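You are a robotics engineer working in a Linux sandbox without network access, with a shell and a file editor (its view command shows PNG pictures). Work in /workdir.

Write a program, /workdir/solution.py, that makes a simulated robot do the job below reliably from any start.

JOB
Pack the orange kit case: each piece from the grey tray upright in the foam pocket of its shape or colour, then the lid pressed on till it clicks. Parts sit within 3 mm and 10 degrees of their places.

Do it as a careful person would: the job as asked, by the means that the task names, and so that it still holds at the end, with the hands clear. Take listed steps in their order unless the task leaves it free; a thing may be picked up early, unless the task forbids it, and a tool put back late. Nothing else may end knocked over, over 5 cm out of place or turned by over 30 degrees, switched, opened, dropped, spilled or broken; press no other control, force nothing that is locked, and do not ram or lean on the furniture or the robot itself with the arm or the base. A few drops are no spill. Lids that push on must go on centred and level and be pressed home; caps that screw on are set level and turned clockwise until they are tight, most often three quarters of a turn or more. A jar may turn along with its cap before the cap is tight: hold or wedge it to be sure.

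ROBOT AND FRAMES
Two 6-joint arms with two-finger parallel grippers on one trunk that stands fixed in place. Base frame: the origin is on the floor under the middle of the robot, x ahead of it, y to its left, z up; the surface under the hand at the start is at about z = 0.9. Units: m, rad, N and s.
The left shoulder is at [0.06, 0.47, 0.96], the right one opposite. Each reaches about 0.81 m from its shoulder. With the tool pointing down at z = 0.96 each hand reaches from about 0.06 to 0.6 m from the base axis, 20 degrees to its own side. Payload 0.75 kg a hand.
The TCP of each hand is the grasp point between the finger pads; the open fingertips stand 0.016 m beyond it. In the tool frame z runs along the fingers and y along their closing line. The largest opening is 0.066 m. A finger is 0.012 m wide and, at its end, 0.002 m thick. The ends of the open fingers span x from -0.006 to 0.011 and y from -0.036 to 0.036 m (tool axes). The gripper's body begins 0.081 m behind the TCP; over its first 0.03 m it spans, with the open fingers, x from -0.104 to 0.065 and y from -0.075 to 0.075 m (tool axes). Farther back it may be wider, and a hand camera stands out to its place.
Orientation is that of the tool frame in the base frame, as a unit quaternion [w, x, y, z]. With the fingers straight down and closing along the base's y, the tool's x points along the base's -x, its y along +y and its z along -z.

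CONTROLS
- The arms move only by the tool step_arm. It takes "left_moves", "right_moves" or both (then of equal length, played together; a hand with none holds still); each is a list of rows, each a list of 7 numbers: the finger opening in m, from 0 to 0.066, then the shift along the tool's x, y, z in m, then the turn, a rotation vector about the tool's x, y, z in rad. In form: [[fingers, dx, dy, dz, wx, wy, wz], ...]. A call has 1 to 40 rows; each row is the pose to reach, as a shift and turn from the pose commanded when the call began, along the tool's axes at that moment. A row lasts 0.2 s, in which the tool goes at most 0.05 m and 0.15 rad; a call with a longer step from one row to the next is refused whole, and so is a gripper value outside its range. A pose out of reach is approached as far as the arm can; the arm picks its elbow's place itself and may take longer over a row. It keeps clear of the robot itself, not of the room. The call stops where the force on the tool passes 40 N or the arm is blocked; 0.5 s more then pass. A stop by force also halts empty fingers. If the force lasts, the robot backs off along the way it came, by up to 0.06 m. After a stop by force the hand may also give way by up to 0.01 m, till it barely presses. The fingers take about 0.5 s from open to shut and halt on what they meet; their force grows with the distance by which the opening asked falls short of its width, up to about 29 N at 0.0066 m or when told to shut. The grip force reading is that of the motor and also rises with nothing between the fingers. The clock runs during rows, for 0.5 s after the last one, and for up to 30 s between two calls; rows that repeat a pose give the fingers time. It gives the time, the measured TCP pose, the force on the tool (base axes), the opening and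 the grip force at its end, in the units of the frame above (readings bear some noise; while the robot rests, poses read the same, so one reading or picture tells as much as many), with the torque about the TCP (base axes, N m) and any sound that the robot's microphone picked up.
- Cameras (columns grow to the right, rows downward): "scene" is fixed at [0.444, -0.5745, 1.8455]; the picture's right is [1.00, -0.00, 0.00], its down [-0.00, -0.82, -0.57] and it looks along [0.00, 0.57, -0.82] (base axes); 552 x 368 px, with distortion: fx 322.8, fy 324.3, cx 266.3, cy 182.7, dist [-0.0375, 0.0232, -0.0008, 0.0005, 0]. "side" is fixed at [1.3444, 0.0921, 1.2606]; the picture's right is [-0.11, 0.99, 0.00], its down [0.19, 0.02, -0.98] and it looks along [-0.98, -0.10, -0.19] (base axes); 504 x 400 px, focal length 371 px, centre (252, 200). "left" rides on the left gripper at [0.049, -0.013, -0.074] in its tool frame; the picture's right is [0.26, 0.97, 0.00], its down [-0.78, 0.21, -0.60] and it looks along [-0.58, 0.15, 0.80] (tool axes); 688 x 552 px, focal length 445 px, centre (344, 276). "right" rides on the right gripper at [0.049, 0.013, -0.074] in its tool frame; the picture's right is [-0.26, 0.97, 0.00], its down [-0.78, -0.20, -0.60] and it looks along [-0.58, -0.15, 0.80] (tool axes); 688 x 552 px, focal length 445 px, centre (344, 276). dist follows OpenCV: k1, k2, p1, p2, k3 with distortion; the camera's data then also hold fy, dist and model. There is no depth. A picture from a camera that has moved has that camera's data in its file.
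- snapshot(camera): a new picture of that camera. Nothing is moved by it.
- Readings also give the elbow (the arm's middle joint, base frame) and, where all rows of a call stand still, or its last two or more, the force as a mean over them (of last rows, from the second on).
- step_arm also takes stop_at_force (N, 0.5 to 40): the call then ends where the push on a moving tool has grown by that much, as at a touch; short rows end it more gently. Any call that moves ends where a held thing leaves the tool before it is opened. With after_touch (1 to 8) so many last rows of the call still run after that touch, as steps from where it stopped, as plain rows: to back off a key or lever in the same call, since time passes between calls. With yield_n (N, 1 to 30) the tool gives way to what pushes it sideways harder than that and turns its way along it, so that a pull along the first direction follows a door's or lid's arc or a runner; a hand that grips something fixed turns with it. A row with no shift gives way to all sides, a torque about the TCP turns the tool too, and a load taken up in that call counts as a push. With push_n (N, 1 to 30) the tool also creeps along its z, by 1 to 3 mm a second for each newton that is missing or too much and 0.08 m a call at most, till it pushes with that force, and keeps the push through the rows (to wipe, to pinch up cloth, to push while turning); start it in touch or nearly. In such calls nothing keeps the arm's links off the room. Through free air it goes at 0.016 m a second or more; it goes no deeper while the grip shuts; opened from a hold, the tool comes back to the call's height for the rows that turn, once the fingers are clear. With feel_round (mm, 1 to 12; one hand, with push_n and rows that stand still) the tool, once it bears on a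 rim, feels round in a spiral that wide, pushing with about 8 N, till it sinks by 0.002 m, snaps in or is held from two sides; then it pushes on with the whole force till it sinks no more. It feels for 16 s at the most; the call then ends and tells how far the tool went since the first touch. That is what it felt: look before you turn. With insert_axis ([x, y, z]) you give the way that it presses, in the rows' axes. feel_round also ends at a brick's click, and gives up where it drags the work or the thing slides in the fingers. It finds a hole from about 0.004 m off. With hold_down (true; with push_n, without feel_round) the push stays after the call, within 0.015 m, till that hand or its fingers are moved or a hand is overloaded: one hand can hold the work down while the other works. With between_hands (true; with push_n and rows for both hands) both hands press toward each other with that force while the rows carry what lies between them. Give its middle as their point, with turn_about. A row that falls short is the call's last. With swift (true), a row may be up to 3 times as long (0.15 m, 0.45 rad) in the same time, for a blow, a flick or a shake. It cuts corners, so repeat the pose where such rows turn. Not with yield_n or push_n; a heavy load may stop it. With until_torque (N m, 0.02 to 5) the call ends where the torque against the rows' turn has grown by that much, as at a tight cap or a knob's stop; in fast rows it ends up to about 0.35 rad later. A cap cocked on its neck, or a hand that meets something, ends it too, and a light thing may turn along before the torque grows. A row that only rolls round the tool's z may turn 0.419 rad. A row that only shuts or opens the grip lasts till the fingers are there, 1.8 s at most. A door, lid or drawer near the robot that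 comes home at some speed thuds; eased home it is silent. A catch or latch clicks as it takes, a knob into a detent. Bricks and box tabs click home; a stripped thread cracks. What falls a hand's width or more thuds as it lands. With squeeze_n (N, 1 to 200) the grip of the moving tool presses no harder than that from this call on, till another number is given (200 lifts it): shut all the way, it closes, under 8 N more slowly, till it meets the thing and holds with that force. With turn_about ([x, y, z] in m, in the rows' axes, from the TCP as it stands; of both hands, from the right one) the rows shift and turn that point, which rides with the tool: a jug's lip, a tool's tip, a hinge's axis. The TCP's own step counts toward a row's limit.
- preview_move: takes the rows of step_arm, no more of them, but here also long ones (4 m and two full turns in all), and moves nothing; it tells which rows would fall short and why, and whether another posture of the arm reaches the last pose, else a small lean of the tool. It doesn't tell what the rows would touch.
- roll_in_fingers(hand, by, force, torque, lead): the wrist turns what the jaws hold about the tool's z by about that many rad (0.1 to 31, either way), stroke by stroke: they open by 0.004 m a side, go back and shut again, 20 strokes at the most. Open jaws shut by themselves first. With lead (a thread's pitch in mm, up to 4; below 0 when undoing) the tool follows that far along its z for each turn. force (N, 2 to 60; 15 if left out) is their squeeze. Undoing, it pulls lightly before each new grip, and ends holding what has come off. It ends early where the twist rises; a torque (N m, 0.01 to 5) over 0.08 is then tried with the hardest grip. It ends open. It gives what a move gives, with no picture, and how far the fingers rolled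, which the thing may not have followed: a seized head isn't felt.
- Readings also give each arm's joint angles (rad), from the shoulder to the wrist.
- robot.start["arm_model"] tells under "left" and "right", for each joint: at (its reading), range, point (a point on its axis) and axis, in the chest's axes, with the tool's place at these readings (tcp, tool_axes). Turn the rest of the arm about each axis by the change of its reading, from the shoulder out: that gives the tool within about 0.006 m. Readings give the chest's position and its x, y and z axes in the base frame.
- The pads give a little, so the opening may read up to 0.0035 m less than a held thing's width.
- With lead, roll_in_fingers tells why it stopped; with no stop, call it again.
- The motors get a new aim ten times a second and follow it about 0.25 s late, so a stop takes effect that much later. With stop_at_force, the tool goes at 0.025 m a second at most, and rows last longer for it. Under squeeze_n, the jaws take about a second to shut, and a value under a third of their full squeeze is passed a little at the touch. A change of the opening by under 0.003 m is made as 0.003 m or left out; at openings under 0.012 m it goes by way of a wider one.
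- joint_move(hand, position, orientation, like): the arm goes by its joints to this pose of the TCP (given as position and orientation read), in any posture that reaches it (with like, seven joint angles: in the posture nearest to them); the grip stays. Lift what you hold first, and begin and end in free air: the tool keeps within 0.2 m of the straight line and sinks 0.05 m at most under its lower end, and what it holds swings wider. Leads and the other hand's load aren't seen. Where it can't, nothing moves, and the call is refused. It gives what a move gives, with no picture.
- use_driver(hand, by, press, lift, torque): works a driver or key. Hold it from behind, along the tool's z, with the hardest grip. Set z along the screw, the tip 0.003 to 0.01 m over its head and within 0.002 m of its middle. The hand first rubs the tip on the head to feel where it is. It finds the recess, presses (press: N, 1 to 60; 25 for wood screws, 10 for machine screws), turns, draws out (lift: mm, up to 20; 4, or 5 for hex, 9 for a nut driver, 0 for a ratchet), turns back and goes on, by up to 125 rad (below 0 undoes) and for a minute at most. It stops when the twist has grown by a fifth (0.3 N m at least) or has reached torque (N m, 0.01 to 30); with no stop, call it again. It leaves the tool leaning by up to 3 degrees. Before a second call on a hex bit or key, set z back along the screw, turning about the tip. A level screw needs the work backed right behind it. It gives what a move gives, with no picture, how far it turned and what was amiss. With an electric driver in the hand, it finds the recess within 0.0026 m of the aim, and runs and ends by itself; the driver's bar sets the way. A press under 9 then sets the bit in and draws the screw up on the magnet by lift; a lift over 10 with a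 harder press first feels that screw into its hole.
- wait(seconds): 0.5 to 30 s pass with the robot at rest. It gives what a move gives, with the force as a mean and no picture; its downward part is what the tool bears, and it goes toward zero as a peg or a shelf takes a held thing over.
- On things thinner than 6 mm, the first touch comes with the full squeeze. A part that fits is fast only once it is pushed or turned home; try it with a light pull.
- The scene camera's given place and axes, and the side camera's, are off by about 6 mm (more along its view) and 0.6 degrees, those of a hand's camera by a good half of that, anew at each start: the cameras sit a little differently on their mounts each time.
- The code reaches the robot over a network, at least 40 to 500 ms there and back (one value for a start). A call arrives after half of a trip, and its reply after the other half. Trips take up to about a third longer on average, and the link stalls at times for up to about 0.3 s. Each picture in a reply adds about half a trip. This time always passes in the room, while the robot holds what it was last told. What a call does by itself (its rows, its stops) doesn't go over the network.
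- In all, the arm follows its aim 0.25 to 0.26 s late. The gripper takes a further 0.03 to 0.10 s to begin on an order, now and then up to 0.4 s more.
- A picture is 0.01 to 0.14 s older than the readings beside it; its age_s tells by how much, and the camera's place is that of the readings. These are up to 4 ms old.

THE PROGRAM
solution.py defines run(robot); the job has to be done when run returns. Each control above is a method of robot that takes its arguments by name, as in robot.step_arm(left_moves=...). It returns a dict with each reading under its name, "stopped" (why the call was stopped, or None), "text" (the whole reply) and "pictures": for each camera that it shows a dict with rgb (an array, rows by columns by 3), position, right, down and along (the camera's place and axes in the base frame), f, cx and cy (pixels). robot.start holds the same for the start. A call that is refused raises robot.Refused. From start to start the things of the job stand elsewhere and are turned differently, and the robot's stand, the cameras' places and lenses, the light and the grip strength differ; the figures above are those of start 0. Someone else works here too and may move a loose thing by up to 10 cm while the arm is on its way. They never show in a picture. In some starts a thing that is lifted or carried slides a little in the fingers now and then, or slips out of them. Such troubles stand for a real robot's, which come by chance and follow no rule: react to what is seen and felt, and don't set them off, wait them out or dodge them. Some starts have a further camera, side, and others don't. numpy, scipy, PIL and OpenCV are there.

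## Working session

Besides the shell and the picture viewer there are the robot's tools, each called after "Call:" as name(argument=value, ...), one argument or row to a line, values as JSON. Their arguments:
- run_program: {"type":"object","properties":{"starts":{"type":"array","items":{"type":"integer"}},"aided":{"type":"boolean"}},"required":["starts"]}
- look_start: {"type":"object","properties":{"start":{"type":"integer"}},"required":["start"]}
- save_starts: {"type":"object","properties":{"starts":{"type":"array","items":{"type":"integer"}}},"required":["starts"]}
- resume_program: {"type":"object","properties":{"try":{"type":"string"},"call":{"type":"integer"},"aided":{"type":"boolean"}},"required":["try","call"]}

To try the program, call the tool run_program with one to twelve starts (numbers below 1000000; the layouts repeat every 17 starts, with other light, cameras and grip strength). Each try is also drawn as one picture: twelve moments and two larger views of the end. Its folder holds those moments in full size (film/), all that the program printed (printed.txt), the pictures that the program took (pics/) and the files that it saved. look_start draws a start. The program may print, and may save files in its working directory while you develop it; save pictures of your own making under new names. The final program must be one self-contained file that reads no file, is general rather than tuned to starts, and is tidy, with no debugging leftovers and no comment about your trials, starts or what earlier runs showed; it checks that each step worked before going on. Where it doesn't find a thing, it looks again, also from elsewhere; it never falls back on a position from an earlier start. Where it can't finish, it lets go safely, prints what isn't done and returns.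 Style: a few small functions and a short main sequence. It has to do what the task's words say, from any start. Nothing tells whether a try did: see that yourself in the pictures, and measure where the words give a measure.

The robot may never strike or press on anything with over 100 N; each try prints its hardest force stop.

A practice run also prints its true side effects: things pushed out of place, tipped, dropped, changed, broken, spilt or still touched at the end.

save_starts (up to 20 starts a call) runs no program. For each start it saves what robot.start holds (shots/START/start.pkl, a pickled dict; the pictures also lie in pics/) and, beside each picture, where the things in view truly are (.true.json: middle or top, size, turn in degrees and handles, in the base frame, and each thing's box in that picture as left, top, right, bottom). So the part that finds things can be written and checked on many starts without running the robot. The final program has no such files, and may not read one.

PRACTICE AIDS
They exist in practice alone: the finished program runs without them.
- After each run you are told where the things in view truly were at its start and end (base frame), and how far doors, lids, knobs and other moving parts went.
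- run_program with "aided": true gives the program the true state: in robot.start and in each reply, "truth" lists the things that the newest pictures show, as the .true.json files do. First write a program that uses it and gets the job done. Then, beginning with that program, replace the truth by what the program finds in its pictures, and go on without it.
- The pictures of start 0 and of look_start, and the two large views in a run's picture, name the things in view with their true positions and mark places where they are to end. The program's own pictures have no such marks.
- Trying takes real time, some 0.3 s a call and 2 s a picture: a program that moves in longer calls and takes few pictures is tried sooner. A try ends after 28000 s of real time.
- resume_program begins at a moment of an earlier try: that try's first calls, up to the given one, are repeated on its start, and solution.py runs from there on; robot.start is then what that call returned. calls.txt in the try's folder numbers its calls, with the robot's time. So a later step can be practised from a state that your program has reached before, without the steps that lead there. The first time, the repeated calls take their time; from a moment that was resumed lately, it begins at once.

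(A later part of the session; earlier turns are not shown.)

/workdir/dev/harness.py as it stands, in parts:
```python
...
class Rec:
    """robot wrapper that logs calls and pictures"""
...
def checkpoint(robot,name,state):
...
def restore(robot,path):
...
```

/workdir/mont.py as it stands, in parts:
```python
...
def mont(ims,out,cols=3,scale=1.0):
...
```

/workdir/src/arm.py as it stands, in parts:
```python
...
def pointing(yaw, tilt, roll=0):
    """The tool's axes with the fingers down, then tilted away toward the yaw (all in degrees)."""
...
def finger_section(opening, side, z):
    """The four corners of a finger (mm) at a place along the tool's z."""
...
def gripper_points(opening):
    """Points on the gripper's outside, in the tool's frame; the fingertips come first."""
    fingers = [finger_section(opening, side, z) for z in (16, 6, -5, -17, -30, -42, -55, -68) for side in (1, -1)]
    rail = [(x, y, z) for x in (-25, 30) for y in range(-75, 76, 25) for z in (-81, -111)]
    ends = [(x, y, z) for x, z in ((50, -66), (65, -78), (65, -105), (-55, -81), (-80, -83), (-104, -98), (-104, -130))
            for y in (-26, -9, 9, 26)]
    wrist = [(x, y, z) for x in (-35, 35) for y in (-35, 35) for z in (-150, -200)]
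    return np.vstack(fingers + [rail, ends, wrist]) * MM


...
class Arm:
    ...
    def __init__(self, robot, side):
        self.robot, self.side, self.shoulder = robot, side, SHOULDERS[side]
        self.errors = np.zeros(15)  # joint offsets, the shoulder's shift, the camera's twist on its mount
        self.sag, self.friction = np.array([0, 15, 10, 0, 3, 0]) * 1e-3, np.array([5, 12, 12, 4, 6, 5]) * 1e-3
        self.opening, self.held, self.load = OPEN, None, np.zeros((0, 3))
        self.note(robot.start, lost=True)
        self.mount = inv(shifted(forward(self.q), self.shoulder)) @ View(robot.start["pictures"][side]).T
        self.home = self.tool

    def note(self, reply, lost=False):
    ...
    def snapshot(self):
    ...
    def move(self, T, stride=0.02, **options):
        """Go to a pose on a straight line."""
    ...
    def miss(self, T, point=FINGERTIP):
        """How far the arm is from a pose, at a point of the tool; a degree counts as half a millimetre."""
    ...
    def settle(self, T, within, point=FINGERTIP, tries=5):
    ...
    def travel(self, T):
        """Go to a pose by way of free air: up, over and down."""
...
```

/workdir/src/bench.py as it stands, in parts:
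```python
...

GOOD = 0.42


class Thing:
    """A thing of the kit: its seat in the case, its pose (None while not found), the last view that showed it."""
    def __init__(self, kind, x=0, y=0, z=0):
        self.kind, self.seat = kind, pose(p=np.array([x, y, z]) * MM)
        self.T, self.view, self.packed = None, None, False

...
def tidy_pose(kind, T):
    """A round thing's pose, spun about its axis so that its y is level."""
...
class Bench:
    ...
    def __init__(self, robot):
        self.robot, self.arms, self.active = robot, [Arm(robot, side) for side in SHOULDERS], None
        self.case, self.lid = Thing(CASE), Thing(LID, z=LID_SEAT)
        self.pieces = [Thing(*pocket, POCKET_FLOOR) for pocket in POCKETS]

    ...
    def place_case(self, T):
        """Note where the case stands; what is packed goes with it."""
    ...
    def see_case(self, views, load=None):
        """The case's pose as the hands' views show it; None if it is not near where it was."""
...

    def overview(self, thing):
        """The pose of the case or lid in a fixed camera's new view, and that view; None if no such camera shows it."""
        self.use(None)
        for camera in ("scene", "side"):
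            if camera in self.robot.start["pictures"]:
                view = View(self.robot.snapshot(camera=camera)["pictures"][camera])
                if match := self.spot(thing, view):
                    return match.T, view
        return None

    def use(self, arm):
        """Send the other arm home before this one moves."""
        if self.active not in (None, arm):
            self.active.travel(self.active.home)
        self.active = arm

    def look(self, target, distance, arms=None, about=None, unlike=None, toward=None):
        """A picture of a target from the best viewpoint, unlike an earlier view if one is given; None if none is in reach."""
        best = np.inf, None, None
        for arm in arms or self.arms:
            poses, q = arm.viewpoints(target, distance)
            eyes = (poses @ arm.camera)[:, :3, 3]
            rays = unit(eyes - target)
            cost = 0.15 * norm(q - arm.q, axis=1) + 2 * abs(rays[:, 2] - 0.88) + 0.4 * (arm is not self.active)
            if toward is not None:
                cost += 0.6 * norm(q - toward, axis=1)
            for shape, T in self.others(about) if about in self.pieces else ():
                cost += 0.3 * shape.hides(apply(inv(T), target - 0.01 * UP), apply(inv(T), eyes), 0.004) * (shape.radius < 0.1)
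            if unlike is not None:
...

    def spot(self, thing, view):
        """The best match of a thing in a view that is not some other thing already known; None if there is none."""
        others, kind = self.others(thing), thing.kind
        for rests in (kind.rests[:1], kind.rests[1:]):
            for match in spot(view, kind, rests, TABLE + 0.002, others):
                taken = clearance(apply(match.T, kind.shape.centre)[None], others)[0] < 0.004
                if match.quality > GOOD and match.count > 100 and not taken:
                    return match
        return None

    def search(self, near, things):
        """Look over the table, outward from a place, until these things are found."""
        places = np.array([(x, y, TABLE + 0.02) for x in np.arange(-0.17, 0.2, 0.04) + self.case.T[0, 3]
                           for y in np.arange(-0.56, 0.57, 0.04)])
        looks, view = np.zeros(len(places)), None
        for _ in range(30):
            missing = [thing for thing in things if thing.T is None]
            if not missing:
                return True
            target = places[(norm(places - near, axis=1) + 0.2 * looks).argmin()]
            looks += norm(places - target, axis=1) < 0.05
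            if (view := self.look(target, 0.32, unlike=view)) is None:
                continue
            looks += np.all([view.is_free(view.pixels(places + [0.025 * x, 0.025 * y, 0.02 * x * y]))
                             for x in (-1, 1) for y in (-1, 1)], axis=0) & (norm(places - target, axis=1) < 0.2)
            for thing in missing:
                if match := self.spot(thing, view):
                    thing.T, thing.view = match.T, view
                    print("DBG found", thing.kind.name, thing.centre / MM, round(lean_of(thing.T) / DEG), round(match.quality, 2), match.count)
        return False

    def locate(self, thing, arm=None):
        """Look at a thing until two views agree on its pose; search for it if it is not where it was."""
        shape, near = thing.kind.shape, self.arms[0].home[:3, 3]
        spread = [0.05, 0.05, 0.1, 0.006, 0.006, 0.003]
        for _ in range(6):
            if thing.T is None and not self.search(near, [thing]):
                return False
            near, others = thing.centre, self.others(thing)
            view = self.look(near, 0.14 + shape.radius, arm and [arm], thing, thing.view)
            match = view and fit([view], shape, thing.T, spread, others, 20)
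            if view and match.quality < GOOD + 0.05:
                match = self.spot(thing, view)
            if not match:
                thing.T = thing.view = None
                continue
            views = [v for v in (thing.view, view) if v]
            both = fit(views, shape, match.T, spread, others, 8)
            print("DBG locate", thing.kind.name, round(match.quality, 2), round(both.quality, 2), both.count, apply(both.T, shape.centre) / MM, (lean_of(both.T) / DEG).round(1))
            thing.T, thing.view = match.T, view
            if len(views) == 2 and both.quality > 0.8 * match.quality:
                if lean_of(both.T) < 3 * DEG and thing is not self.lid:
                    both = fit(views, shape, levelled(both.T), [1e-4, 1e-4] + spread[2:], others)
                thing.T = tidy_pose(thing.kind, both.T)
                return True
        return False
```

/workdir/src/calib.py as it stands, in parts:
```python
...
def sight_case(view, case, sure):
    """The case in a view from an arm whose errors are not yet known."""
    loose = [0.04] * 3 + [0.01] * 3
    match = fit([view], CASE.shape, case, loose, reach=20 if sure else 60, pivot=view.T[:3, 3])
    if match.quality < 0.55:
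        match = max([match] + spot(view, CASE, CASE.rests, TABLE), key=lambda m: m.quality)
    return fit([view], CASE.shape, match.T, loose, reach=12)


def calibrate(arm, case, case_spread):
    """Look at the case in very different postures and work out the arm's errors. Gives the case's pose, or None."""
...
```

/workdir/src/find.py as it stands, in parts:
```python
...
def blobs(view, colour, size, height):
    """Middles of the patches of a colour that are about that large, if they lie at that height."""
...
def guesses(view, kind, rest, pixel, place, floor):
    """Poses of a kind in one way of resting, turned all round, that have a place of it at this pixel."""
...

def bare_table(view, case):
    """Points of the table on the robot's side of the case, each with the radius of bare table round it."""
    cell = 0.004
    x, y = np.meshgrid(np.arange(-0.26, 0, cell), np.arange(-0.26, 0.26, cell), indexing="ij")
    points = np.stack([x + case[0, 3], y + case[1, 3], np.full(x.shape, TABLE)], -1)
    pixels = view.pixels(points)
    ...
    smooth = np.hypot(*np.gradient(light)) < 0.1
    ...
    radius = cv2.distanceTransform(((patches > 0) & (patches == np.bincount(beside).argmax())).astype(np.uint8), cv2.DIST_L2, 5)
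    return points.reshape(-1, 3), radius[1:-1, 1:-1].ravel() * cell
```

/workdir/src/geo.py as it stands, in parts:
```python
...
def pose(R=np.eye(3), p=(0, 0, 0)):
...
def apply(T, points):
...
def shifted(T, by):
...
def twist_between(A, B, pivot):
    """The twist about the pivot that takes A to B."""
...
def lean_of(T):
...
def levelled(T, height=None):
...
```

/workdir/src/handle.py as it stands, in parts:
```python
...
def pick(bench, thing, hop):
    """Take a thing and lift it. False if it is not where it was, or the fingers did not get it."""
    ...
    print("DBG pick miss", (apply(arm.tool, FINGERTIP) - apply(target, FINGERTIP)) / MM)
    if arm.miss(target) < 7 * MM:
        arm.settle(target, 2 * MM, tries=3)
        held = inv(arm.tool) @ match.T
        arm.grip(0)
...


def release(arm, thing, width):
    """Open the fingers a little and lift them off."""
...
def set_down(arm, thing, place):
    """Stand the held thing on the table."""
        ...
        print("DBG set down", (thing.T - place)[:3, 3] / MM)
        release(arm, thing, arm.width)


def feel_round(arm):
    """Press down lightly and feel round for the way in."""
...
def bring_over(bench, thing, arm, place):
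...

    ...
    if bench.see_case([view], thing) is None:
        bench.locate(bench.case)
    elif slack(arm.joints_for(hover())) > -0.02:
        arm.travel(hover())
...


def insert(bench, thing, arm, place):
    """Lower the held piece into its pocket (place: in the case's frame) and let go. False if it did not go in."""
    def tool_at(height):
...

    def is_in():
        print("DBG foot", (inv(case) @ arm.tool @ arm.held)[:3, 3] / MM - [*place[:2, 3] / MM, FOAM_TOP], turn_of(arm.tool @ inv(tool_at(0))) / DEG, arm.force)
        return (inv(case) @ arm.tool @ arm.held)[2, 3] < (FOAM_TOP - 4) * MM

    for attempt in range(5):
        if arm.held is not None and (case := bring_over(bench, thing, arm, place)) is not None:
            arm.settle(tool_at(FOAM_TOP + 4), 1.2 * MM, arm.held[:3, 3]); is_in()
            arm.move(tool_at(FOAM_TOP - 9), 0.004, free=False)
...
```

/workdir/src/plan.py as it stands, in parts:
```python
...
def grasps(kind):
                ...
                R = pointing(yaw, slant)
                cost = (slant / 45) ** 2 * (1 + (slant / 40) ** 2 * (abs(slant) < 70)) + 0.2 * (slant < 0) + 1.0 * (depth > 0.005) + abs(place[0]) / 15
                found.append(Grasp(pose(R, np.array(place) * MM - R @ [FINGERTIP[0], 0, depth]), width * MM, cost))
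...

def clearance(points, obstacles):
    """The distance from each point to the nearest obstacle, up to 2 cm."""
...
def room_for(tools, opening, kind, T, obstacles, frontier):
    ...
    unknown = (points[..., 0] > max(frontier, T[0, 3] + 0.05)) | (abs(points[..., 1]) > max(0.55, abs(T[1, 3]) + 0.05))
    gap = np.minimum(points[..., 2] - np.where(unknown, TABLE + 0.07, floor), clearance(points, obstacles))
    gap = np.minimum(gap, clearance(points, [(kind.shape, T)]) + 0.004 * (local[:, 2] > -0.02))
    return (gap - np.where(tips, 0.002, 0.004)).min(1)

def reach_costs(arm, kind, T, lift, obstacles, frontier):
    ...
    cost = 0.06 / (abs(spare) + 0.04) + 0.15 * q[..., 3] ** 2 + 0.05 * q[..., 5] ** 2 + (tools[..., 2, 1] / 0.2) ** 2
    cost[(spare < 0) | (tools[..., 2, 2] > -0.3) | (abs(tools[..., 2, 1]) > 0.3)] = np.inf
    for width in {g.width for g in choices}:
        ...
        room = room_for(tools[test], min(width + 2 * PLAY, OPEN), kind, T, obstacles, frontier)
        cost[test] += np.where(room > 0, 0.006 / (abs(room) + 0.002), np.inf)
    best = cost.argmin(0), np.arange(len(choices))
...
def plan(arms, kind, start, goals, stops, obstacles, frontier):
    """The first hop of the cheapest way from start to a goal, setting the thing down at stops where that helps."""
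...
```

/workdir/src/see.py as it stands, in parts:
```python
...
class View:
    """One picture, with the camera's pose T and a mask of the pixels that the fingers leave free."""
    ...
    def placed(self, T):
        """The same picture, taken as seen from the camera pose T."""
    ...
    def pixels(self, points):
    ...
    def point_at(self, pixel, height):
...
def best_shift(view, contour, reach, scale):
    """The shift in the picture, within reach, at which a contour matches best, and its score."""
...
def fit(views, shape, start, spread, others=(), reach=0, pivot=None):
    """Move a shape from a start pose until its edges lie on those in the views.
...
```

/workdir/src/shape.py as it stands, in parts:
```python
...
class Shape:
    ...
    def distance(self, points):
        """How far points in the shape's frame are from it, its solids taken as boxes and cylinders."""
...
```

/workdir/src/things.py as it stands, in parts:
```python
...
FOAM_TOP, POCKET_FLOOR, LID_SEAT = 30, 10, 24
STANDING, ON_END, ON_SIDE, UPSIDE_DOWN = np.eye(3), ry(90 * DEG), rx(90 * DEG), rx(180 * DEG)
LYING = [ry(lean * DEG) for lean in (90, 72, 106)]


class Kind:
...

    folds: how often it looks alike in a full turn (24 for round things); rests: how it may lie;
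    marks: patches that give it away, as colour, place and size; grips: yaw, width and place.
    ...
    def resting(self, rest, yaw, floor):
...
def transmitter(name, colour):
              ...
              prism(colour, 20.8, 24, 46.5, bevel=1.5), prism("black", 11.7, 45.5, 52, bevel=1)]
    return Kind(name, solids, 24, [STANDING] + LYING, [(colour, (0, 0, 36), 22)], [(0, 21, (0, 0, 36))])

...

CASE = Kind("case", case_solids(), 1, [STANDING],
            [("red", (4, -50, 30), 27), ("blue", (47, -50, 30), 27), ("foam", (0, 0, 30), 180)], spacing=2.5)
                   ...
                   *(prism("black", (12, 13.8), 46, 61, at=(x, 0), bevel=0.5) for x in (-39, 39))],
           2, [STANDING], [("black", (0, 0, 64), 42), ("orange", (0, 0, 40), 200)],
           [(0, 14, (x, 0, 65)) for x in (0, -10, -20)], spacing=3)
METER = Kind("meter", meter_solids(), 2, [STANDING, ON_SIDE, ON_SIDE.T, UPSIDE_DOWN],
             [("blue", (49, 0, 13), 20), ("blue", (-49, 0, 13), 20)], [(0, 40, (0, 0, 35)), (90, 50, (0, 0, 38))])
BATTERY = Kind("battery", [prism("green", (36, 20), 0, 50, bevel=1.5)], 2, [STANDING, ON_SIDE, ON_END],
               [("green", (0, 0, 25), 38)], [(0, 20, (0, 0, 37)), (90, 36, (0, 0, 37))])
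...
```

```bash
cd /workdir; python - <<'E'
p='src/arm.py'; s=open(p).read()
s=s.replace("        self.home = self.tool\n","        self.home = pose(pointing(0, 0), self.shoulder + [0.22, 0, 0.17])\n")
s=s.replace("""    fingers = [finger_section(opening, side, z) for z in (16, 6, -5, -17, -30, -42, -55, -68) for side in (1, -1)]
""","""    sections = [finger_section(opening, side, z) for z in (16, 8, 0, -8, -16, -24, -33, -42, -54, -68) for side in (1, -1)]
    fingers = sections + [(corners[:2] + corners[:1:-1]) / 2 for corners in sections[8:]]
""")
open(p,'w').write(s)

p='src/plan.py'; s=open(p).read()
s=s.replace("cost = (slant / 45) ** 2 * (1 + (slant / 40) ** 2 * (abs(slant) < 70)) + 0.2 * (slant < 0)","cost = 0.2 * (slant < 0)")
s=s.replace("""    cost[(spare < 0) |""","""    tilt = np.arccos(np.clip(-tools[..., 2, 2], -1, 1)) / (45 * DEG)
    cost += 0.5 * tilt ** 2 + 0.6 * tilt ** 4
    cost[(spare < 0) |""")
s=s.replace("""    gap = np.minimum(points[..., 2] - np.where(unknown, TABLE + 0.07, floor), clearance(points, obstacles))
    gap = np.minimum(gap, clearance(points, [(kind.shape, T)]) + 0.004 * (local[:, 2] > -0.02))
    return (gap - np.where(tips, 0.002, 0.004)).min(1)""","""    gap = np.minimum(points[..., 2] - np.where(unknown, TABLE + 0.07, floor), clearance(points, obstacles))
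    gap = np.minimum(gap, clearance(points, [(kind.shape, T)]) + np.where(local[:, 2] > -0.025, 0.005, 0.002))
    return (gap - np.where(tips, 0.002, 0.006)).min(1)""")
s=s.replace("0.006 / (abs(room) + 0.002)","0.008 / (abs(room) + 0.002)")
open(p,'w').write(s)

p='src/find.py'; s=open(p).read()
s=s.replace('"""Points of the table on the robot\'s side of the case, each with the radius of bare table round it."""','"""Points of bare table on the robot\'s side of the case, each with the radius that is bare round it."""')
s=s.replace("    return points.reshape(-1, 3), radius[1:-1, 1:-1].ravel() * cell","    return points[(radius := radius[1:-1, 1:-1]) > 0], radius[radius > 0] * cell")
open(p,'w').write(s)

p='src/bench.py'; s=open(p).read()
a=s.index("    def overview("); b=s.index("    def use(")
s=s[:a]+'''    def overview(self, thing):
        """Find the case or the lid roughly, in a fixed camera or else with the hands'. Gives the fixed view, if any."""
        self.use(None)
        thing.T = thing.view = None
        for camera in ("scene", "side"):
            if camera in self.robot.start["pictures"]:
                view = View(self.robot.snapshot(camera=camera)["pictures"][camera])
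                if match := self.spot(thing, view):
                    thing.T = levelled(match.T, TABLE)
                    return view.placed(thing.T @ inv(match.T) @ view.T)
        self.search(np.array([0.5, -0.15, TABLE]), [thing])
        return None

    def find_case(self):
        """Find the case again after it has been moved. False if it can't be found."""
        view = None
        for _ in range(3):
            was = self.case.T
            self.overview(self.case)
            rough, self.case.T = self.case.T, was
            if rough is not None:
                self.place_case(rough)
                view = self.look(self.case.centre, 0.28, unlike=view)
                if view and self.see_case([view]) is not None:
                    return True
        return False

'''+s[b:]
s=s.replace("""for x in np.arange(-0.17, 0.2, 0.04) + self.case.T[0, 3]
                           for y in np.arange(-0.56, 0.57, 0.04)])""","""for x in np.arange(0.28, 0.73, 0.04) for y in np.arange(-0.56, 0.57, 0.04)])""")
s=s.replace("spot(view, kind, rests, TABLE + 0.002, others)","spot(view, kind, rests, TABLE + 0.003 * (thing in self.pieces), others)")
a=s.index("    def locate(")
s=s[:a]+'''    def refine(self, thing, view, match):
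        """Take over a match in a new view. True if the thing's last view agrees, which makes its pose exact."""
        shape, others, views = thing.kind.shape, self.others(thing), [thing.view, view]
        thing.T, thing.view = match.T, view
        if views[0] is None or (both := fit(views, shape, match.T, LOOSE, others, 8)).quality < 0.8 * match.quality:
            return False
        if lean_of(both.T) < 3 * DEG:
            both = fit(views, shape, levelled(both.T), [1e-4, 1e-4] + LOOSE[2:], others)
        thing.T = tidy_pose(thing.kind, both.T)
        return True

    def review(self, view, but):
        """Check the loose pieces that a view should show, and forget those that are not there any more."""
        for piece in self.pieces:
            if piece is not but and piece.T is not None and not piece.packed:
                match = fit([view], piece.kind.shape, piece.T, LOOSE, self.others(piece), 10)
                if match.count > 120 and match.quality > GOOD:
                    self.refine(piece, view, match)
                elif match.count > 120 and match.quality < 0.25:
                    print("DBG gone", piece.kind.name, round(match.quality, 2), match.count)
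                    piece.T = piece.view = None

    def locate(self, thing):
        """Look at a thing until two views agree on its pose; search for it if it is not where it was."""
        for _ in range(6):
            if thing.T is None and not self.search(thing.near, [thing]):
                return False
            thing.near = thing.centre
            view = self.look(thing.near, 0.14 + thing.kind.shape.radius, about=thing, unlike=thing.view)
            match = view and fit([view], thing.kind.shape, thing.T, LOOSE, self.others(thing), 20)
            if view and match.quality < GOOD + 0.05:
                match = self.spot(thing, view)
            if not match:
                thing.T = thing.view = None
                continue
            exact = self.refine(thing, view, match)
            print("DBG locate", thing.kind.name, round(match.quality, 2), match.count, exact, thing.centre / MM, (lean_of(thing.T) / DEG).round(1))
            self.review(view, thing)
            if exact:
                return True
        return False
'''
s=s.replace("GOOD = 0.42\n","GOOD = 0.42\nLOOSE = [0.05, 0.05, 0.1, 0.006, 0.006, 0.003]\n")
s=s.replace("self.T, self.view, self.packed = None, None, False","self.T, self.view, self.packed, self.near = None, None, False, np.array([0.45, 0.3, TABLE])")
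open(p,'w').write(s)

p='src/handle.py'; s=open(p).read()
s=s.replace("""    if arm.miss(target) < 7 * MM:
        arm.settle(target, 2 * MM, tries=3)
""","""    if arm.miss(target) < 7 * MM and arm.force[2] < 10 and arm.settle(target, 2 * MM, tries=3):
""")
s=s.replace("""        bench.locate(bench.case)
""","""        bench.find_case()
""")
s=s.replace("""        return (inv(case) @ arm.tool @ arm.held)[2, 3] < (FOAM_TOP - 4) * MM
""","""        return (inv(case) @ arm.tool @ arm.held)[2, 3] < (FOAM_TOP - depth) * MM
""").replace("def is_in():","def is_in(depth):")
a=s.index("            arm.settle(tool_at(FOAM_TOP + 4)"); b=s.index("                release(arm, thing, arm.width)\n                thing.T, thing.packed")
s=s[:a]+'''            arm.settle(tool_at(FOAM_TOP + 5), 1.2 * MM, arm.held[:3, 3]); is_in(0)
            arm.move(tool_at(FOAM_TOP - 9), 0.004, free=False)
            if not is_in(1.5) and attempt > 0:
                feel_round(arm)
            if is_in(1.5):
                arm.move(tool_at(POCKET_FLOOR + 3), 0.005, free=False)
            if is_in(6):
'''+s[b:]
open(p,'w').write(s)
E
cat > src/task.py <<'E'
from handle import *
# ---------------------------------------------------------------- packing

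def prepare(bench):
    """Park the arms, find the case, calibrate both arms on it and map the bare table."""
    for arm in bench.arms:
        arm.travel(arm.home)
    for _ in range(3):
        overview, rough = bench.overview(bench.case), bench.case.T
        case = rough
        for arm, spread in zip(bench.arms[::-1], (0.01, 0.0002)):
            if case is not None:
                bench.use(arm)
                case = calibrate(arm, case, spread)
        if case is not None:
            bench.case.T = case
            view = overview.placed(case @ inv(rough) @ overview.T) if overview else bench.look(case[:3, 3] - [0.12, 0, 0], 0.35)
            bench.bare = bare_table(view, case)
            return True
    return False


def stops(bench, thing):
    """Poses in which a piece could stand on the bare table between the case and the robot."""
    (points, radius), kind, others = bench.bare, thing.kind, bench.others(thing)
    radius = np.minimum(radius, np.min([s.distance(apply(inv(T), points + 0.01 * UP)) for s, T in others], axis=0))
    found = []
    for y in bench.case.T[1, 3] + np.array([-0.09, -0.02, 0.05, 0.12]):
        middle = points[(radius - 0.4 * abs(points[:, 1] - y)).argmax()]
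        for yaw in [0] if kind.folds == 24 else range(0, 360 // kind.folds, 15):
            T = shifted(kind.resting(STANDING, yaw * DEG, 0), middle)
            nearest = norm(apply(T, kind.shape.corners[::3])[:, None, :2] - points[:, :2], axis=2).argmin(1)
            if radius[nearest].min() > 0.012:
                found.append(T)
    return found


def next_hop(bench, thing):
    """The way to carry a piece next: into its pocket, or to a stop where it can be taken hold of anew."""
    route = bench.arms, thing.kind, thing.T, [bench.case.T @ shifted(thing.seat, 0.006 * UP)]
    room = bench.others(thing), bench.case.T[0, 3] + 0.08
    hop = plan(*route, [], *room)
    return hop if hop and hop.cost < 9 else plan(*route, stops(bench, thing), *room)


def is_seated(bench, piece):
    """Look whether a piece stands on the floor of its pocket; if not, it counts as loose again."""
    views = []
    for _ in range(2):
        views.append(bench.look(piece.centre, 0.2, about=piece, unlike=views[0] if views else None))
        if bench.see_case(views[-1:]) is None:
            bench.find_case()
            return is_seated(bench, piece)
        match = fit(views, piece.kind.shape, piece.T, [0.04, 0.04, 0.03, 0.001, 0.001, 0.005], bench.others(piece), 20)
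        print("DBG seated", piece.kind.name, round(match.quality, 2), match.count, twist_between(piece.T, match.T, piece.T[:3, 3]) / ([DEG] * 3 + [MM] * 3))
        if match.quality > 0.35 and match.T[2, 3] - piece.T[2, 3] < 0.001 + 0.001 * len(views) and lean_of(match.T) < 5 * DEG:
            return True
    piece.near, piece.packed = piece.centre, False
    piece.T = match.T if match.quality > 0.35 else None
    return False


def carry(bench, piece, hop):
    """Take a piece and put it where the hop says; it goes back to where it was if it will not go in."""
    arm, origin, place = hop.arm, piece.T, inv(bench.case.T) @ hop.place
    G = inv(piece.T) @ hop.pick; print("DBG hop", piece.kind.name, arm.side, "slant", round(np.arctan2(-G[2, 0], -G[2, 2]) / DEG), hop.width, round(hop.cost, 1), hop.last, hop.place[:2, 3] / MM)
    if pick(bench, piece, hop):
        if hop.last and insert(bench, piece, arm, place):
            is_seated(bench, piece)
        elif arm.held is not None:
            set_down(arm, piece, origin if hop.last else hop.place)


def pack(bench):
    """Put each piece into its pocket."""
    queue = list(bench.pieces)
    for _ in range(48):
        if not (queue := [piece for piece in queue if not piece.packed]):
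            return True
        for piece in queue:
            if piece.T is None:
                bench.search(piece.near, queue)
        piece = queue[0]
        if bench.locate(piece) and (hop := next_hop(bench, piece)):
            if all(other.T is not None for other in queue):
                carry(bench, piece, hop)
        else:
            queue.append(queue.pop(0))
    return False
E
cat > solution.py <<'E'
import sys; sys.path.insert(0,'/workdir/dev')
from harness import *
from task import *
def run(robot):
    robot=Rec(robot); t0=time.time(); b=restore(robot,'012_start0/ck_packed.pkl')
    for t in b.pieces+[b.lid,b.case]: t.near=np.array([.45,.3,.9])
    for a in b.arms: a.home=pose(pointing(0,0),a.shoulder+[.22,0,.17]); a.travel(a.home)
    try:
        case=b.case.T; v=b.overview(b.case); rough=b.case.T; b.case.T=case; b.bare=bare_table(v.placed(case@inv(rough)@v.T),case)
        b.overview(b.lid); print('lid',b.lid.centre/MM)
        print(pack(b))
    except Exception: traceback.print_exc(file=sys.stdout)
    b.use(None); checkpoint(robot,'packed',b); print(time.time()-t0)
E
```

```text
(no output)
```

Call:
resume_program(
  try="012_start0",
  call=225,
  aided=true,
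)

```text
start 0: the program ran to its end; ended at 439 s after 9 calls; force stops 0; side effects: none; picture: runs/014_start0/film.png
truly, at the start (base frame, m): trial meter middle [0.52, 0.402, 0.927], turned -90.0 degrees; spare battery pack middle [0.423, 0.212, 0.929], turned 16.0 degrees; sealant bottle middle [0.364, 0.484, 0.926], turned 164.0 degrees; pipe union middle [0.488, 0.303, 0.927], turned 18.0 degrees; pipe union middle [0.425, 0.36, 0.927], turned 96.0 degrees; hot line transmitter middle [0.523, 0.246, 0.93], turned 139.0 degrees; cold line transmitter middle [0.461, 0.458, 0.93], turned 98.0 degrees; radio module middle [0.43, 0.41, 0.93], turned 149.0 degrees; orange case lid middle [0.541, -0.264, 0.938], turned 63.0 degrees; kit goods tray middle [0.475, 0.332, 0.905], turned -90.0 degrees; flash button middle [0.627, -0.543, 0.943], slid to -0.0 (shut 0.0, open 0.002); orange kit case middle [0.515, 0.02, 0.915], turned -90.0 degrees; programmer lid middle [0.7, -0.5, 0.959], turned to -0.0 degrees (shut 0.0, open 105.0)
truly, at the end (base frame, m): trial meter middle [0.553, 0.067, 0.933], turned -90.0 degrees; spare battery pack middle [0.539, -0.023, 0.94], turned 90.0 degrees; sealant bottle middle [0.364, 0.484, 0.926], turned 164.0 degrees; pipe union middle [0.486, 0.108, 0.933], turned -10.0 degrees; pipe union middle [0.476, 0.347, 0.927], turned 96.0 degrees; hot line transmitter middle [0.487, 0.015, 0.936], turned 125.0 degrees; cold line transmitter middle [0.486, -0.029, 0.936], turned 12.0 degrees; radio module middle [0.487, -0.071, 0.936], turned 0.0 degrees; orange case lid middle [0.541, -0.264, 0.938], turned 63.0 degrees; kit goods tray middle [0.475, 0.332, 0.905], turned -90.0 degrees; flash button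 middle [0.627, -0.543, 0.943], slid to -0.0 (shut 0.0, open 0.002)
truly, parts that move: flash button slides from 0 (shut) to 2 (open) mm: -0 at the start, -0 to -0 on the way, -0 at the end; programmer lid turns from 0 (shut) to 105 (open) degrees: -0 at the start, -0 to -0 on the way, -0 at the end; brass union nut turns from 0 (shut) to 360 (open) degrees: 0 at the start, 0 to 0 on the way, 0 at the end
DBG found case [520.9  17.6 915.1] 1 0.64 738
Traceback (most recent call last):
  File "solution.py", line 9, in run
    case=b.case.T; v=b.overview(b.case); rough=b.case.T; b.case.T=case; b.bare=bare_table(v.placed(case@inv(rough)@v.T),case)
                                                                                          ^^^^^^^^
AttributeError: 'NoneType' object has no attribute 'placed'
CK packed call 234 t 438.6
32.505983114242554
```

```bash
cd /workdir; ls runs/014_start0/pics | grep png | tail -4 | tr '\n' ' '; python - <<'E'
import cv2,glob
from mont import mont
f=sorted(glob.glob('runs/014_start0/pics/*.png'))[-3:]; print(f)
ims=[cv2.imread(x) for x in f]
mont([cv2.resize(ims[0][140:260,230:350],None,fx=4,fy=4,interpolation=cv2.INTER_CUBIC),ims[2]],'v/a.png',2,1)
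E
```

```text
270_right.png 272_right.png 275_right.png ['runs/014_start0/pics/270_right.png', 'runs/014_start0/pics/272_right.png', 'runs/014_start0/pics/275_right.png']
```

View /workdir/v/a.png

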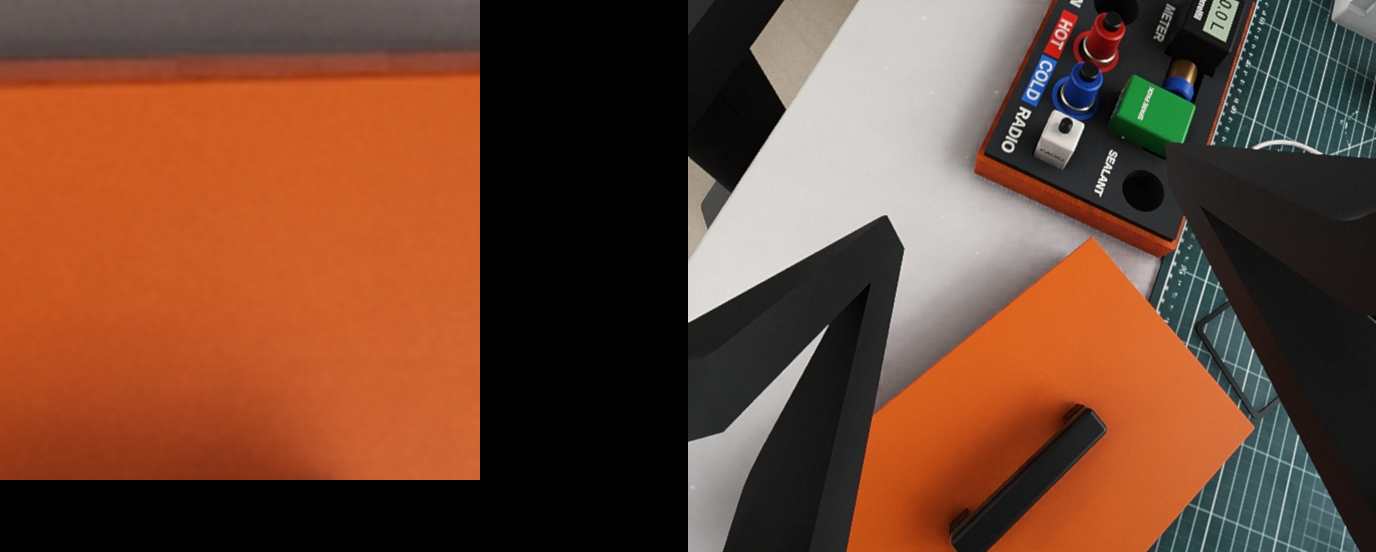

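```bash
cd /workdir; python - <<'E'
p='src/things.py'; s=open(p).read()
s=s.replace("""STANDING, ON_END, ON_SIDE, UPSIDE_DOWN = np.eye(3), ry(90 * DEG), rx(90 * DEG), rx(180 * DEG)
LYING = [ry(lean * DEG) for lean in (90, 72, 106)]
""","""STANDING = np.eye(3)
FALLEN = [ry(lean * DEG) for lean in (90, 70, 110, 45, 22, 180)]
ROLLED = [rx(lean * DEG) for lean in (90, 60, 25)]
""")
s=s.replace("[STANDING] + LYING","FALLEN").replace("[STANDING, ON_SIDE, ON_SIDE.T, UPSIDE_DOWN]","FALLEN[4:] + ROLLED").replace("[STANDING, ON_SIDE, ON_END]","FALLEN[:5] + ROLLED")
s=s.replace("1, [STANDING],","1, [],").replace("2, [STANDING], [","2, [], [")
s=s.replace("rests: how it may lie;","rests: how it may lie if not upright;")
open(p,'w').write(s)
p='src/find.py'; s=open(p).read()
a=s.index("def spot("); b=s.index("def bare_table")
s=s[:a]+'''def spot(view, kind, others=(), upright=True):
    """The matches of a kind of thing in a view, the best first: upright on the bench, or else lying anyhow."""
    shape, matches = kind.shape, []
    rests, floor = ([STANDING], TABLE + 0.003 * (shape.radius < 0.1)) if upright else (kind.rests + [STANDING], TABLE + 0.01)
    spread = [0.02, 0.02, 0.2, 0.01, 0.01, 0.002] if upright else [0.25, 0.25, 0.25, 0.015, 0.015, 0.015]
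    for colour, place, size in kind.marks:
        for pixel in blobs(view, colour, size * MM, floor + 0.03):
            ranked = []
            for T in (T for rest in rests for T in guesses(view, kind, rest, pixel, np.array(place) * MM, floor)):
                contour, away = view.contour(shape, T, others), norm(T[:3, 3] - view.T[:3, 3])
                if len(contour[0]) > 40:
                    reach = int(np.clip(0.3 * shape.radius * view.f / away, 6, 48))
                    shift, score = best_shift(view, contour, reach, 2 if reach < 18 else 4)
                    centre = apply(T, shape.centre)
                    ranked.append((score, shifted(T, view.point_at(view.pixels(centre) + shift, centre[2]) - centre)))
            for score, T in sorted(ranked, key=lambda r: -r[0])[:3 if upright else 8]:
                if score > 0.2:
                    matches.append(fit([view], shape, T, spread, others, 8))
    return sorted(matches, key=lambda m: -m.quality)


'''+s[b:]
open(p,'w').write(s)
p='src/calib.py'; s=open(p).read()
s=s.replace("spot(view, CASE, CASE.rests, TABLE)","spot(view, CASE)")
open(p,'w').write(s)
p='src/bench.py'; s=open(p).read()
a=s.index("    def overview("); b=s.index("    def use(")
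s=s[:a]+'''    def find_case(self):
        """Search for the case after it has been moved; it is taken to be where it was if it can't be found."""
        was, packed = self.case.T, [(piece, piece.T) for piece in self.pieces if piece.packed]
        for thing in [self.case] + [piece for piece, _ in packed]:
            thing.T = thing.view = None
        self.case.near = was[:3, 3]
        found = self.locate(self.case)
        now, self.case.T = self.case.T, was
        for piece, T in packed:
            piece.T = T
        self.place_case(now if found else was)
        return found

'''+s[b:]
s=s.replace("""        for rests in (kind.rests[:1], kind.rests[1:]):
            for match in spot(view, kind, rests, TABLE + 0.003 * (thing in self.pieces), others):
""","""        for upright in (True, False) if kind.rests else (True,):
            for match in spot(view, kind, others, upright):
""")
s=s.replace("""        self.pieces = [Thing(*pocket""","""        self.case.near, self.lid.near = np.array([0.5, -0.05, TABLE]), np.array([0.48, -0.33, TABLE])
        self.pieces = [Thing(*pocket""")
open(p,'w').write(s)
p='src/task.py'; s=open(p).read()
a=s.index("    for _ in range(3):\n        overview"); b=s.index("def stops(")
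s=s[:a]+'''    for _ in range(3):
        scene = View(bench.robot.snapshot(camera="scene")["pictures"]["scene"])
        seen = bench.spot(bench.case, scene)
        bench.case.T = seen and seen.T
        case = levelled(bench.case.T, TABLE) if bench.search(bench.case.near, [bench.case]) else None
        for arm, spread in zip(bench.arms[::-1], (0.01, 0.0002)):
            if case is not None:
                bench.use(arm)
                case = calibrate(arm, case, spread)
        if case is not None:
            bench.case.T, bench.case.view = case, None
            bench.bare = bare_table(scene.placed(case @ inv(seen.T) @ scene.T) if seen else scene, case)
            return True
    return False


'''+s[b:]
s=s.replace("""            bench.find_case()
            return is_seated(bench, piece)
""","""            return bench.find_case() and is_seated(bench, piece)
""")
open(p,'w').write(s)
E
cat > dev/u7.py <<'E'
from harness import *
from task import *
class R: pass
r=R(); b=restore(r,'012_start0/ck_packed.pkl'); a=b.arms[1]
d=json.load(open('../runs/014_start0/pics/275_right.json')); print({k:v for k,v in d.items() if k!='x'})
E
cd dev; python u7.py | cut -c1-600; cd ..
cat > solution.py <<'E'
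import sys; sys.path.insert(0,'/workdir/dev')
from harness import *
from task import *
def run(robot):
    robot=Rec(robot); t0=time.time(); b=restore(robot,'012_start0/ck_packed.pkl')
    for t in b.pieces+[b.lid,b.case]: t.near=np.array([.45,.3,.9])
    b.lid.near=np.array([.48,-.33,.9])
    for a in b.arms: a.home=pose(pointing(0,0),a.shoulder+[.22,0,.17]); a.travel(a.home)
    try:
        b.bare=bare_table(View(robot.snapshot(camera='scene')['pictures']['scene']),b.case.T)
        is_seated(b,b.pieces[1])
        print(pack(b))
    except Exception: traceback.print_exc(file=sys.stdout)
    b.use(None); checkpoint(robot,'packed',b); print(time.time()-t0)
E
```

```text
{'position': [0.4811, -0.2348, 1.1951], 'right': [0.8985, 0.3893, 0.2029], 'down': [0.4297, -0.8749, -0.2235], 'along': [0.0905, 0.288, -0.9534], 'f': 445.2, 'cx': 344.0, 'cy': 276.0, 'age_s': 0.108}
```

Call:
resume_program(
  try="012_start0",
  call=225,
  aided=true,
)

```text
start 0: the program ran to its end; ended at 557 s after 84 calls; force stops 0; side effects: none; picture: runs/015_start0/film.png
truly, at the start (base frame, m): trial meter middle [0.52, 0.402, 0.927], turned -90.0 degrees; spare battery pack middle [0.423, 0.212, 0.929], turned 16.0 degrees; sealant bottle middle [0.364, 0.484, 0.926], turned 164.0 degrees; pipe union middle [0.488, 0.303, 0.927], turned 18.0 degrees; pipe union middle [0.425, 0.36, 0.927], turned 96.0 degrees; hot line transmitter middle [0.523, 0.246, 0.93], turned 139.0 degrees; cold line transmitter middle [0.461, 0.458, 0.93], turned 98.0 degrees; radio module middle [0.43, 0.41, 0.93], turned 149.0 degrees; orange case lid middle [0.541, -0.264, 0.938], turned 63.0 degrees; kit goods tray middle [0.475, 0.332, 0.905], turned -90.0 degrees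; flash button middle [0.627, -0.543, 0.943], slid to -0.0 (shut 0.0, open 0.002); orange kit case middle [0.515, 0.02, 0.915], turned -90.0 degrees; programmer lid middle [0.7, -0.5, 0.959], turned to -0.0 degrees (shut 0.0, open 105.0)
truly, at the end (base frame, m): trial meter middle [0.553, 0.067, 0.933], turned -90.0 degrees; spare battery pack middle [0.539, -0.023, 0.94], turned 90.0 degrees; sealant bottle middle [0.554, -0.07, 0.936], turned 104.0 degrees; pipe union middle [0.486, 0.108, 0.933], turned -10.0 degrees; pipe union middle [0.487, 0.06, 0.933], turned 66.0 degrees; hot line transmitter middle [0.487, 0.015, 0.936], turned 125.0 degrees; cold line transmitter middle [0.486, -0.029, 0.936], turned 12.0 degrees; radio module middle [0.487, -0.071, 0.936], turned 0.0 degrees; orange case lid middle [0.541, -0.264, 0.938], turned 63.0 degrees; kit goods tray middle [0.475, 0.332, 0.905], turned -90.0 degrees; flash button middle [0.627, -0.543, 0.943], slid to -0.0 (shut 0.0, open 0.002)
truly, parts that move: flash button slides from 0 (shut) to 2 (open) mm: -0 at the start, -0 to -0 on the way, -0 at the end; programmer lid turns from 0 (shut) to 105 (open) degrees: -0 at the start, -0 to -0 on the way, -0 at the end; back nuts drawer slides from 0 (shut) to 105 (open) mm: 0 at the start, 0 to 0 on the way, 0 at the end; spacers drawer slides from 0 (shut) to 105 (open) mm: 0 at the start, 0 to 0 on the way, 0 at the end; spare drawer slides from 0 (shut) to 105 (open) mm: 0 at the start, 0 to 0 on the way, 0 at the end; meter power button slides from 0 (shut) to 1 (open) mm: -0 at the start, -0 to -0 on the way, -0 at the end; board test button slides from 0 (shut) to 0 (open) mm: -0 at the start, -0 to -0 on the way, -0 at the end; brass union nut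 turns from 0 (shut) to 360 (open) degrees: 0 at the start, 0 to 0 on the way, 0 at the end
h 0.51 340 [ 0.  -0.4 -0.3  0.5  0.3 -0.8]
DBG pick miss [-0.7 -1.1  1.2]
DBG grip 0.0274 0.029 28.8 [-0.7 -1.   0.7]
DBG held sealant 0.48 180 [ 0.3  0.4  0.  -0.3  0.5  0.6]
DBG held sealant 0.45 181 [-0.3 -0.4 -0.  -0.  -0.1  0.7]
DBG set down [ 0.6 -0.6 -0.4]
DBG locate sealant 0.53 338 False [381.9  67.6 927. ] 1.3
DBG locate sealant 0.55 340 True [381.9  67.5 927. ] 0.0
DBG hop sealant right slant 30 0.029 6.9 True [559.2 -73. ]
DBG approach 0.46 297 [ 0.1  0.1 -0.1  0.2  1.2 -0.4]
DBG pick miss [0.6 1.2 6.8]
DBG grip 0.0276 0.029 29.1 [-2.  -1.1  1. ]
DBG held sealant 0.53 222 [ 0.3 -0.4 -0.3 -2.2 -1.1  0.8]
DBG held sealant 0.54 221 [-0.2  0.7  0.4 -0.3 -0.   0.3]
DBG case 0.63 567 0.63 567 [ 0.1  0.1  0.1 -0.8  0.1 -0.7]
DBG held sealant 0.49 222 [-0.  -0.9  0.2  0.5  0.  -0.5]
DBG case 0.55 682 0.36 175 [-0.  -0.3 -0.   0.2 -0.5  0.1]
DBG held sealant 0.53 223 [ 0.1 -0.1 -0.  -0.  -0.   0.2]
DBG case 0.63 539 0.63 539 [ 0.1  0.  -0.   0.8  0.  -0.9]
DBG held sealant 0.49 222 [ 0.1  0.1  0.   0.   0.1 -0.2]
DBG case 0.59 722 0.49 185 [ 0.1 -0.2  0.   0.1 -0.2 -0.5]
DBG foot [0.  0.5 4.2] [-0.1  0.1 -0.1] [4.5 3.4 0.1]
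DBG foot [-1.1  0.7 -7.6] [ 0.3 -0.1  0.2] [3.1 2.2 0. ]
DBG foot [-1.1  0.7 -7.6] [ 0.3 -0.1  0.2] [3.1 2.2 0. ]
DBG foot [ -1.1   0.4 -14.5] [ 0.1 -0.4  0.1] [1.9 0.9 1. ]
DBG case 0.55 296 0.55 296 [ 0.  -0.1  0.   0.  -0.4 -0.7]
DBG seated sealant 0.58 251 [ 1.1 -1.8 -0.6 -1.3 -0.3  3.1]
DBG case 0.66 521 0.66 521 [ 0.1 -0.2 -0.4 -0.4  0.7 -1.9]
DBG seated sealant 0.53 483 [ 1.2 -0.3 -0.3  0.4  0.2 -0.5]
DBG locate union 0.49 247 True [479.5 344.7 927.6] 0.0
DBG hop union left slant 15 0.021 5.3 True [490.7  59.1]
DBG approach 0.48 234 [ 0.1 -0.2 -0.1  0.6  0.2 -1. ]
DBG pick miss [-0.8 -0.1 -1.2]
DBG grip 0.0197 0.021 29.2 [-0.8 -0.  -1.4]
DBG held union 0.58 140 [-0.  -0.2 -0.1  0.3  0.3 -0.9]
DBG held union 0.48 141 [-0.1  0.2 -0.1 -0.1 -0.   0.1]
DBG case 0.73 572 0.73 572 [-0.  -0.1  0.3  0.8  0.3 -0.2]
DBG held union 0.59 140 [ 0.1 -0.2 -0.1  0.1  0.  -0.2]
DBG case 0.66 925 0.64 335 [ 0.1 -0.1  0.1  0.2  0.1  0. ]
DBG foot [ 1.9  2.7 11.9] [-0.4 -0.7  0.3] [-3.2  2.6 -2.6]
DBG foot [ -0.6  -0.8 -13.2] [-0.2 -0.  -0.1] [ 3.  -3.   0.1]
DBG foot [ -0.6  -0.8 -13.2] [-0.2 -0.  -0.1] [ 3.  -3.   0.1]
DBG foot [  0.2   1.5 -14. ] [-0.3 -0.5  0.2] [-1.7  1.4 -0.2]
DBG case 0.66 559 0.66 559 [-0.  -0.  -0.2  1.6 -1.8  0.3]
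DBG seated union 0.48 100 [-1.2  1.1 -0.4  0.  -1.4  0.2]
True
CK packed call 309 t 557.2
193.1270682811737
```

```bash
cd /workdir; head -22 runs/015_start0/printed.txt | cut -c1-150; ls runs/015_start0/pics | grep png | tail -28 | head -5 | tr '\n' ' '; python - <<'E'
import cv2,glob
from mont import mont
f=sorted(glob.glob('runs/015_start0/pics/*.png')); k=[i for i,x in enumerate(f) if 'scene' in x][-1]; print(f[k:k+3])
mont(f[k+1:k+3],'v/a.png',2,1)
E
```

```text
DBG case 0.64 687 0.64 687 [ 0.2 -0.  -0.1 -1.   0.6 -0.4]
DBG seated battery 0.44 105 [  1.    0.1   0.   -0.6   0.6 -11. ]
DBG found union [482.4 344.4 923.3] 1 0.47 254
DBG locate sealant 0.53 336 True [367.1 482.1 926.8] 0.0
DBG hop sealant left slant 0 0.029 11.8 False [381.9  68.3]
DBG approach 0.51 340 [ 0.  -0.4 -0.3  0.5  0.3 -0.8]
DBG pick miss [-0.7 -1.1  1.2]
DBG grip 0.0274 0.029 28.8 [-0.7 -1.   0.7]
DBG held sealant 0.48 180 [ 0.3  0.4  0.  -0.3  0.5  0.6]
DBG held sealant 0.45 181 [-0.3 -0.4 -0.  -0.  -0.1  0.7]
DBG set down [ 0.6 -0.6 -0.4]
DBG locate sealant 0.53 338 False [381.9  67.6 927. ] 1.3
DBG locate sealant 0.55 340 True [381.9  67.5 927. ] 0.0
DBG hop sealant right slant 30 0.029 6.9 True [559.2 -73. ]
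DBG approach 0.46 297 [ 0.1  0.1 -0.1  0.2  1.2 -0.4]
DBG pick miss [0.6 1.2 6.8]
DBG grip 0.0276 0.029 29.1 [-2.  -1.1  1. ]
DBG held sealant 0.53 222 [ 0.3 -0.4 -0.3 -2.2 -1.1  0.8]
DBG held sealant 0.54 221 [-0.2  0.7  0.4 -0.3 -0.   0.3]
DBG case 0.63 567 0.63 567 [ 0.1  0.1  0.1 -0.8  0.1 -0.7]
DBG held sealant 0.49 222 [-0.  -0.9  0.2  0.5  0.  -0.5]
DBG case 0.55 682 0.36 175 [-0.  -0.3 -0.   0.2 -0.5  0.1]
270_scene.png 272_right.png 275_left.png 277_left.png 279_left.png ['runs/015_start0/pics/270_scene.png', 'runs/015_start0/pics/272_right.png', 'runs/015_start0/pics/275_left.png']
```

View /workdir/v/a.png

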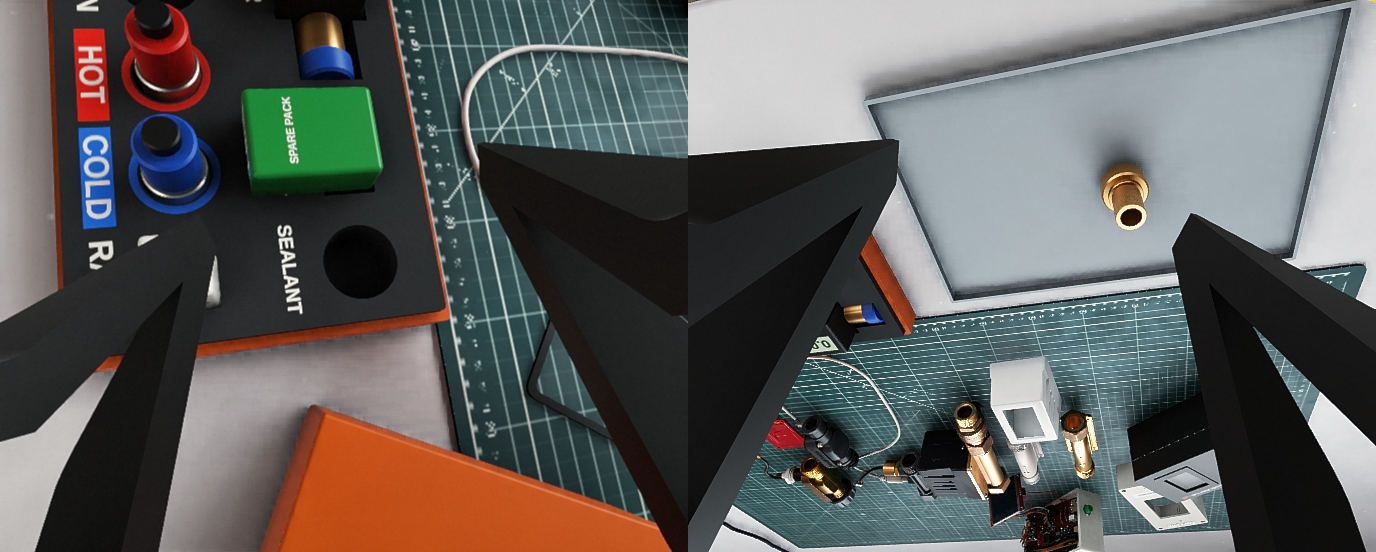

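```bash
cd /workdir/dev; cat > u8.py <<'E'
from util import *
import os
ims=[]
for f in sorted(glob.glob('../runs/012_start0/pics/*left.png')+glob.glob('../runs/007_start*/pics/*left.png')+glob.glob('../runs/015_start0/pics/*t.png')+glob.glob('../runs/005_start*/pics/*t.png')):
    im=cv2.imread(f); h=cv2.cvtColor(im,cv2.COLOR_BGR2HSV); m=((h[...,0]>58)&(h[...,0]<78)&(h[...,1]>150)&(h[...,2]>40)).astype(np.uint8)
    n,_,st,c=cv2.connectedComponentsWithStats(m)
    if n<2: continue
    k=st[1:,4].argmax()+1
    if st[k,4]>2500 and st[k,1]>2:
        x,y,w,hh=st[k,:4]; s=int(max(w,hh)*.65); cx,cy=x+w//2,y+hh//2
        ims.append((st[k,4],cv2.resize(cv2.getRectSubPix(im,(2*s,2*s),(float(cx),float(cy))),(200,200),interpolation=cv2.INTER_CUBIC)))
print(len(ims)); mont([i for _,i in ims][:21],'../v/a.png',7,1)
E
python u8.py
```

```text
23
```

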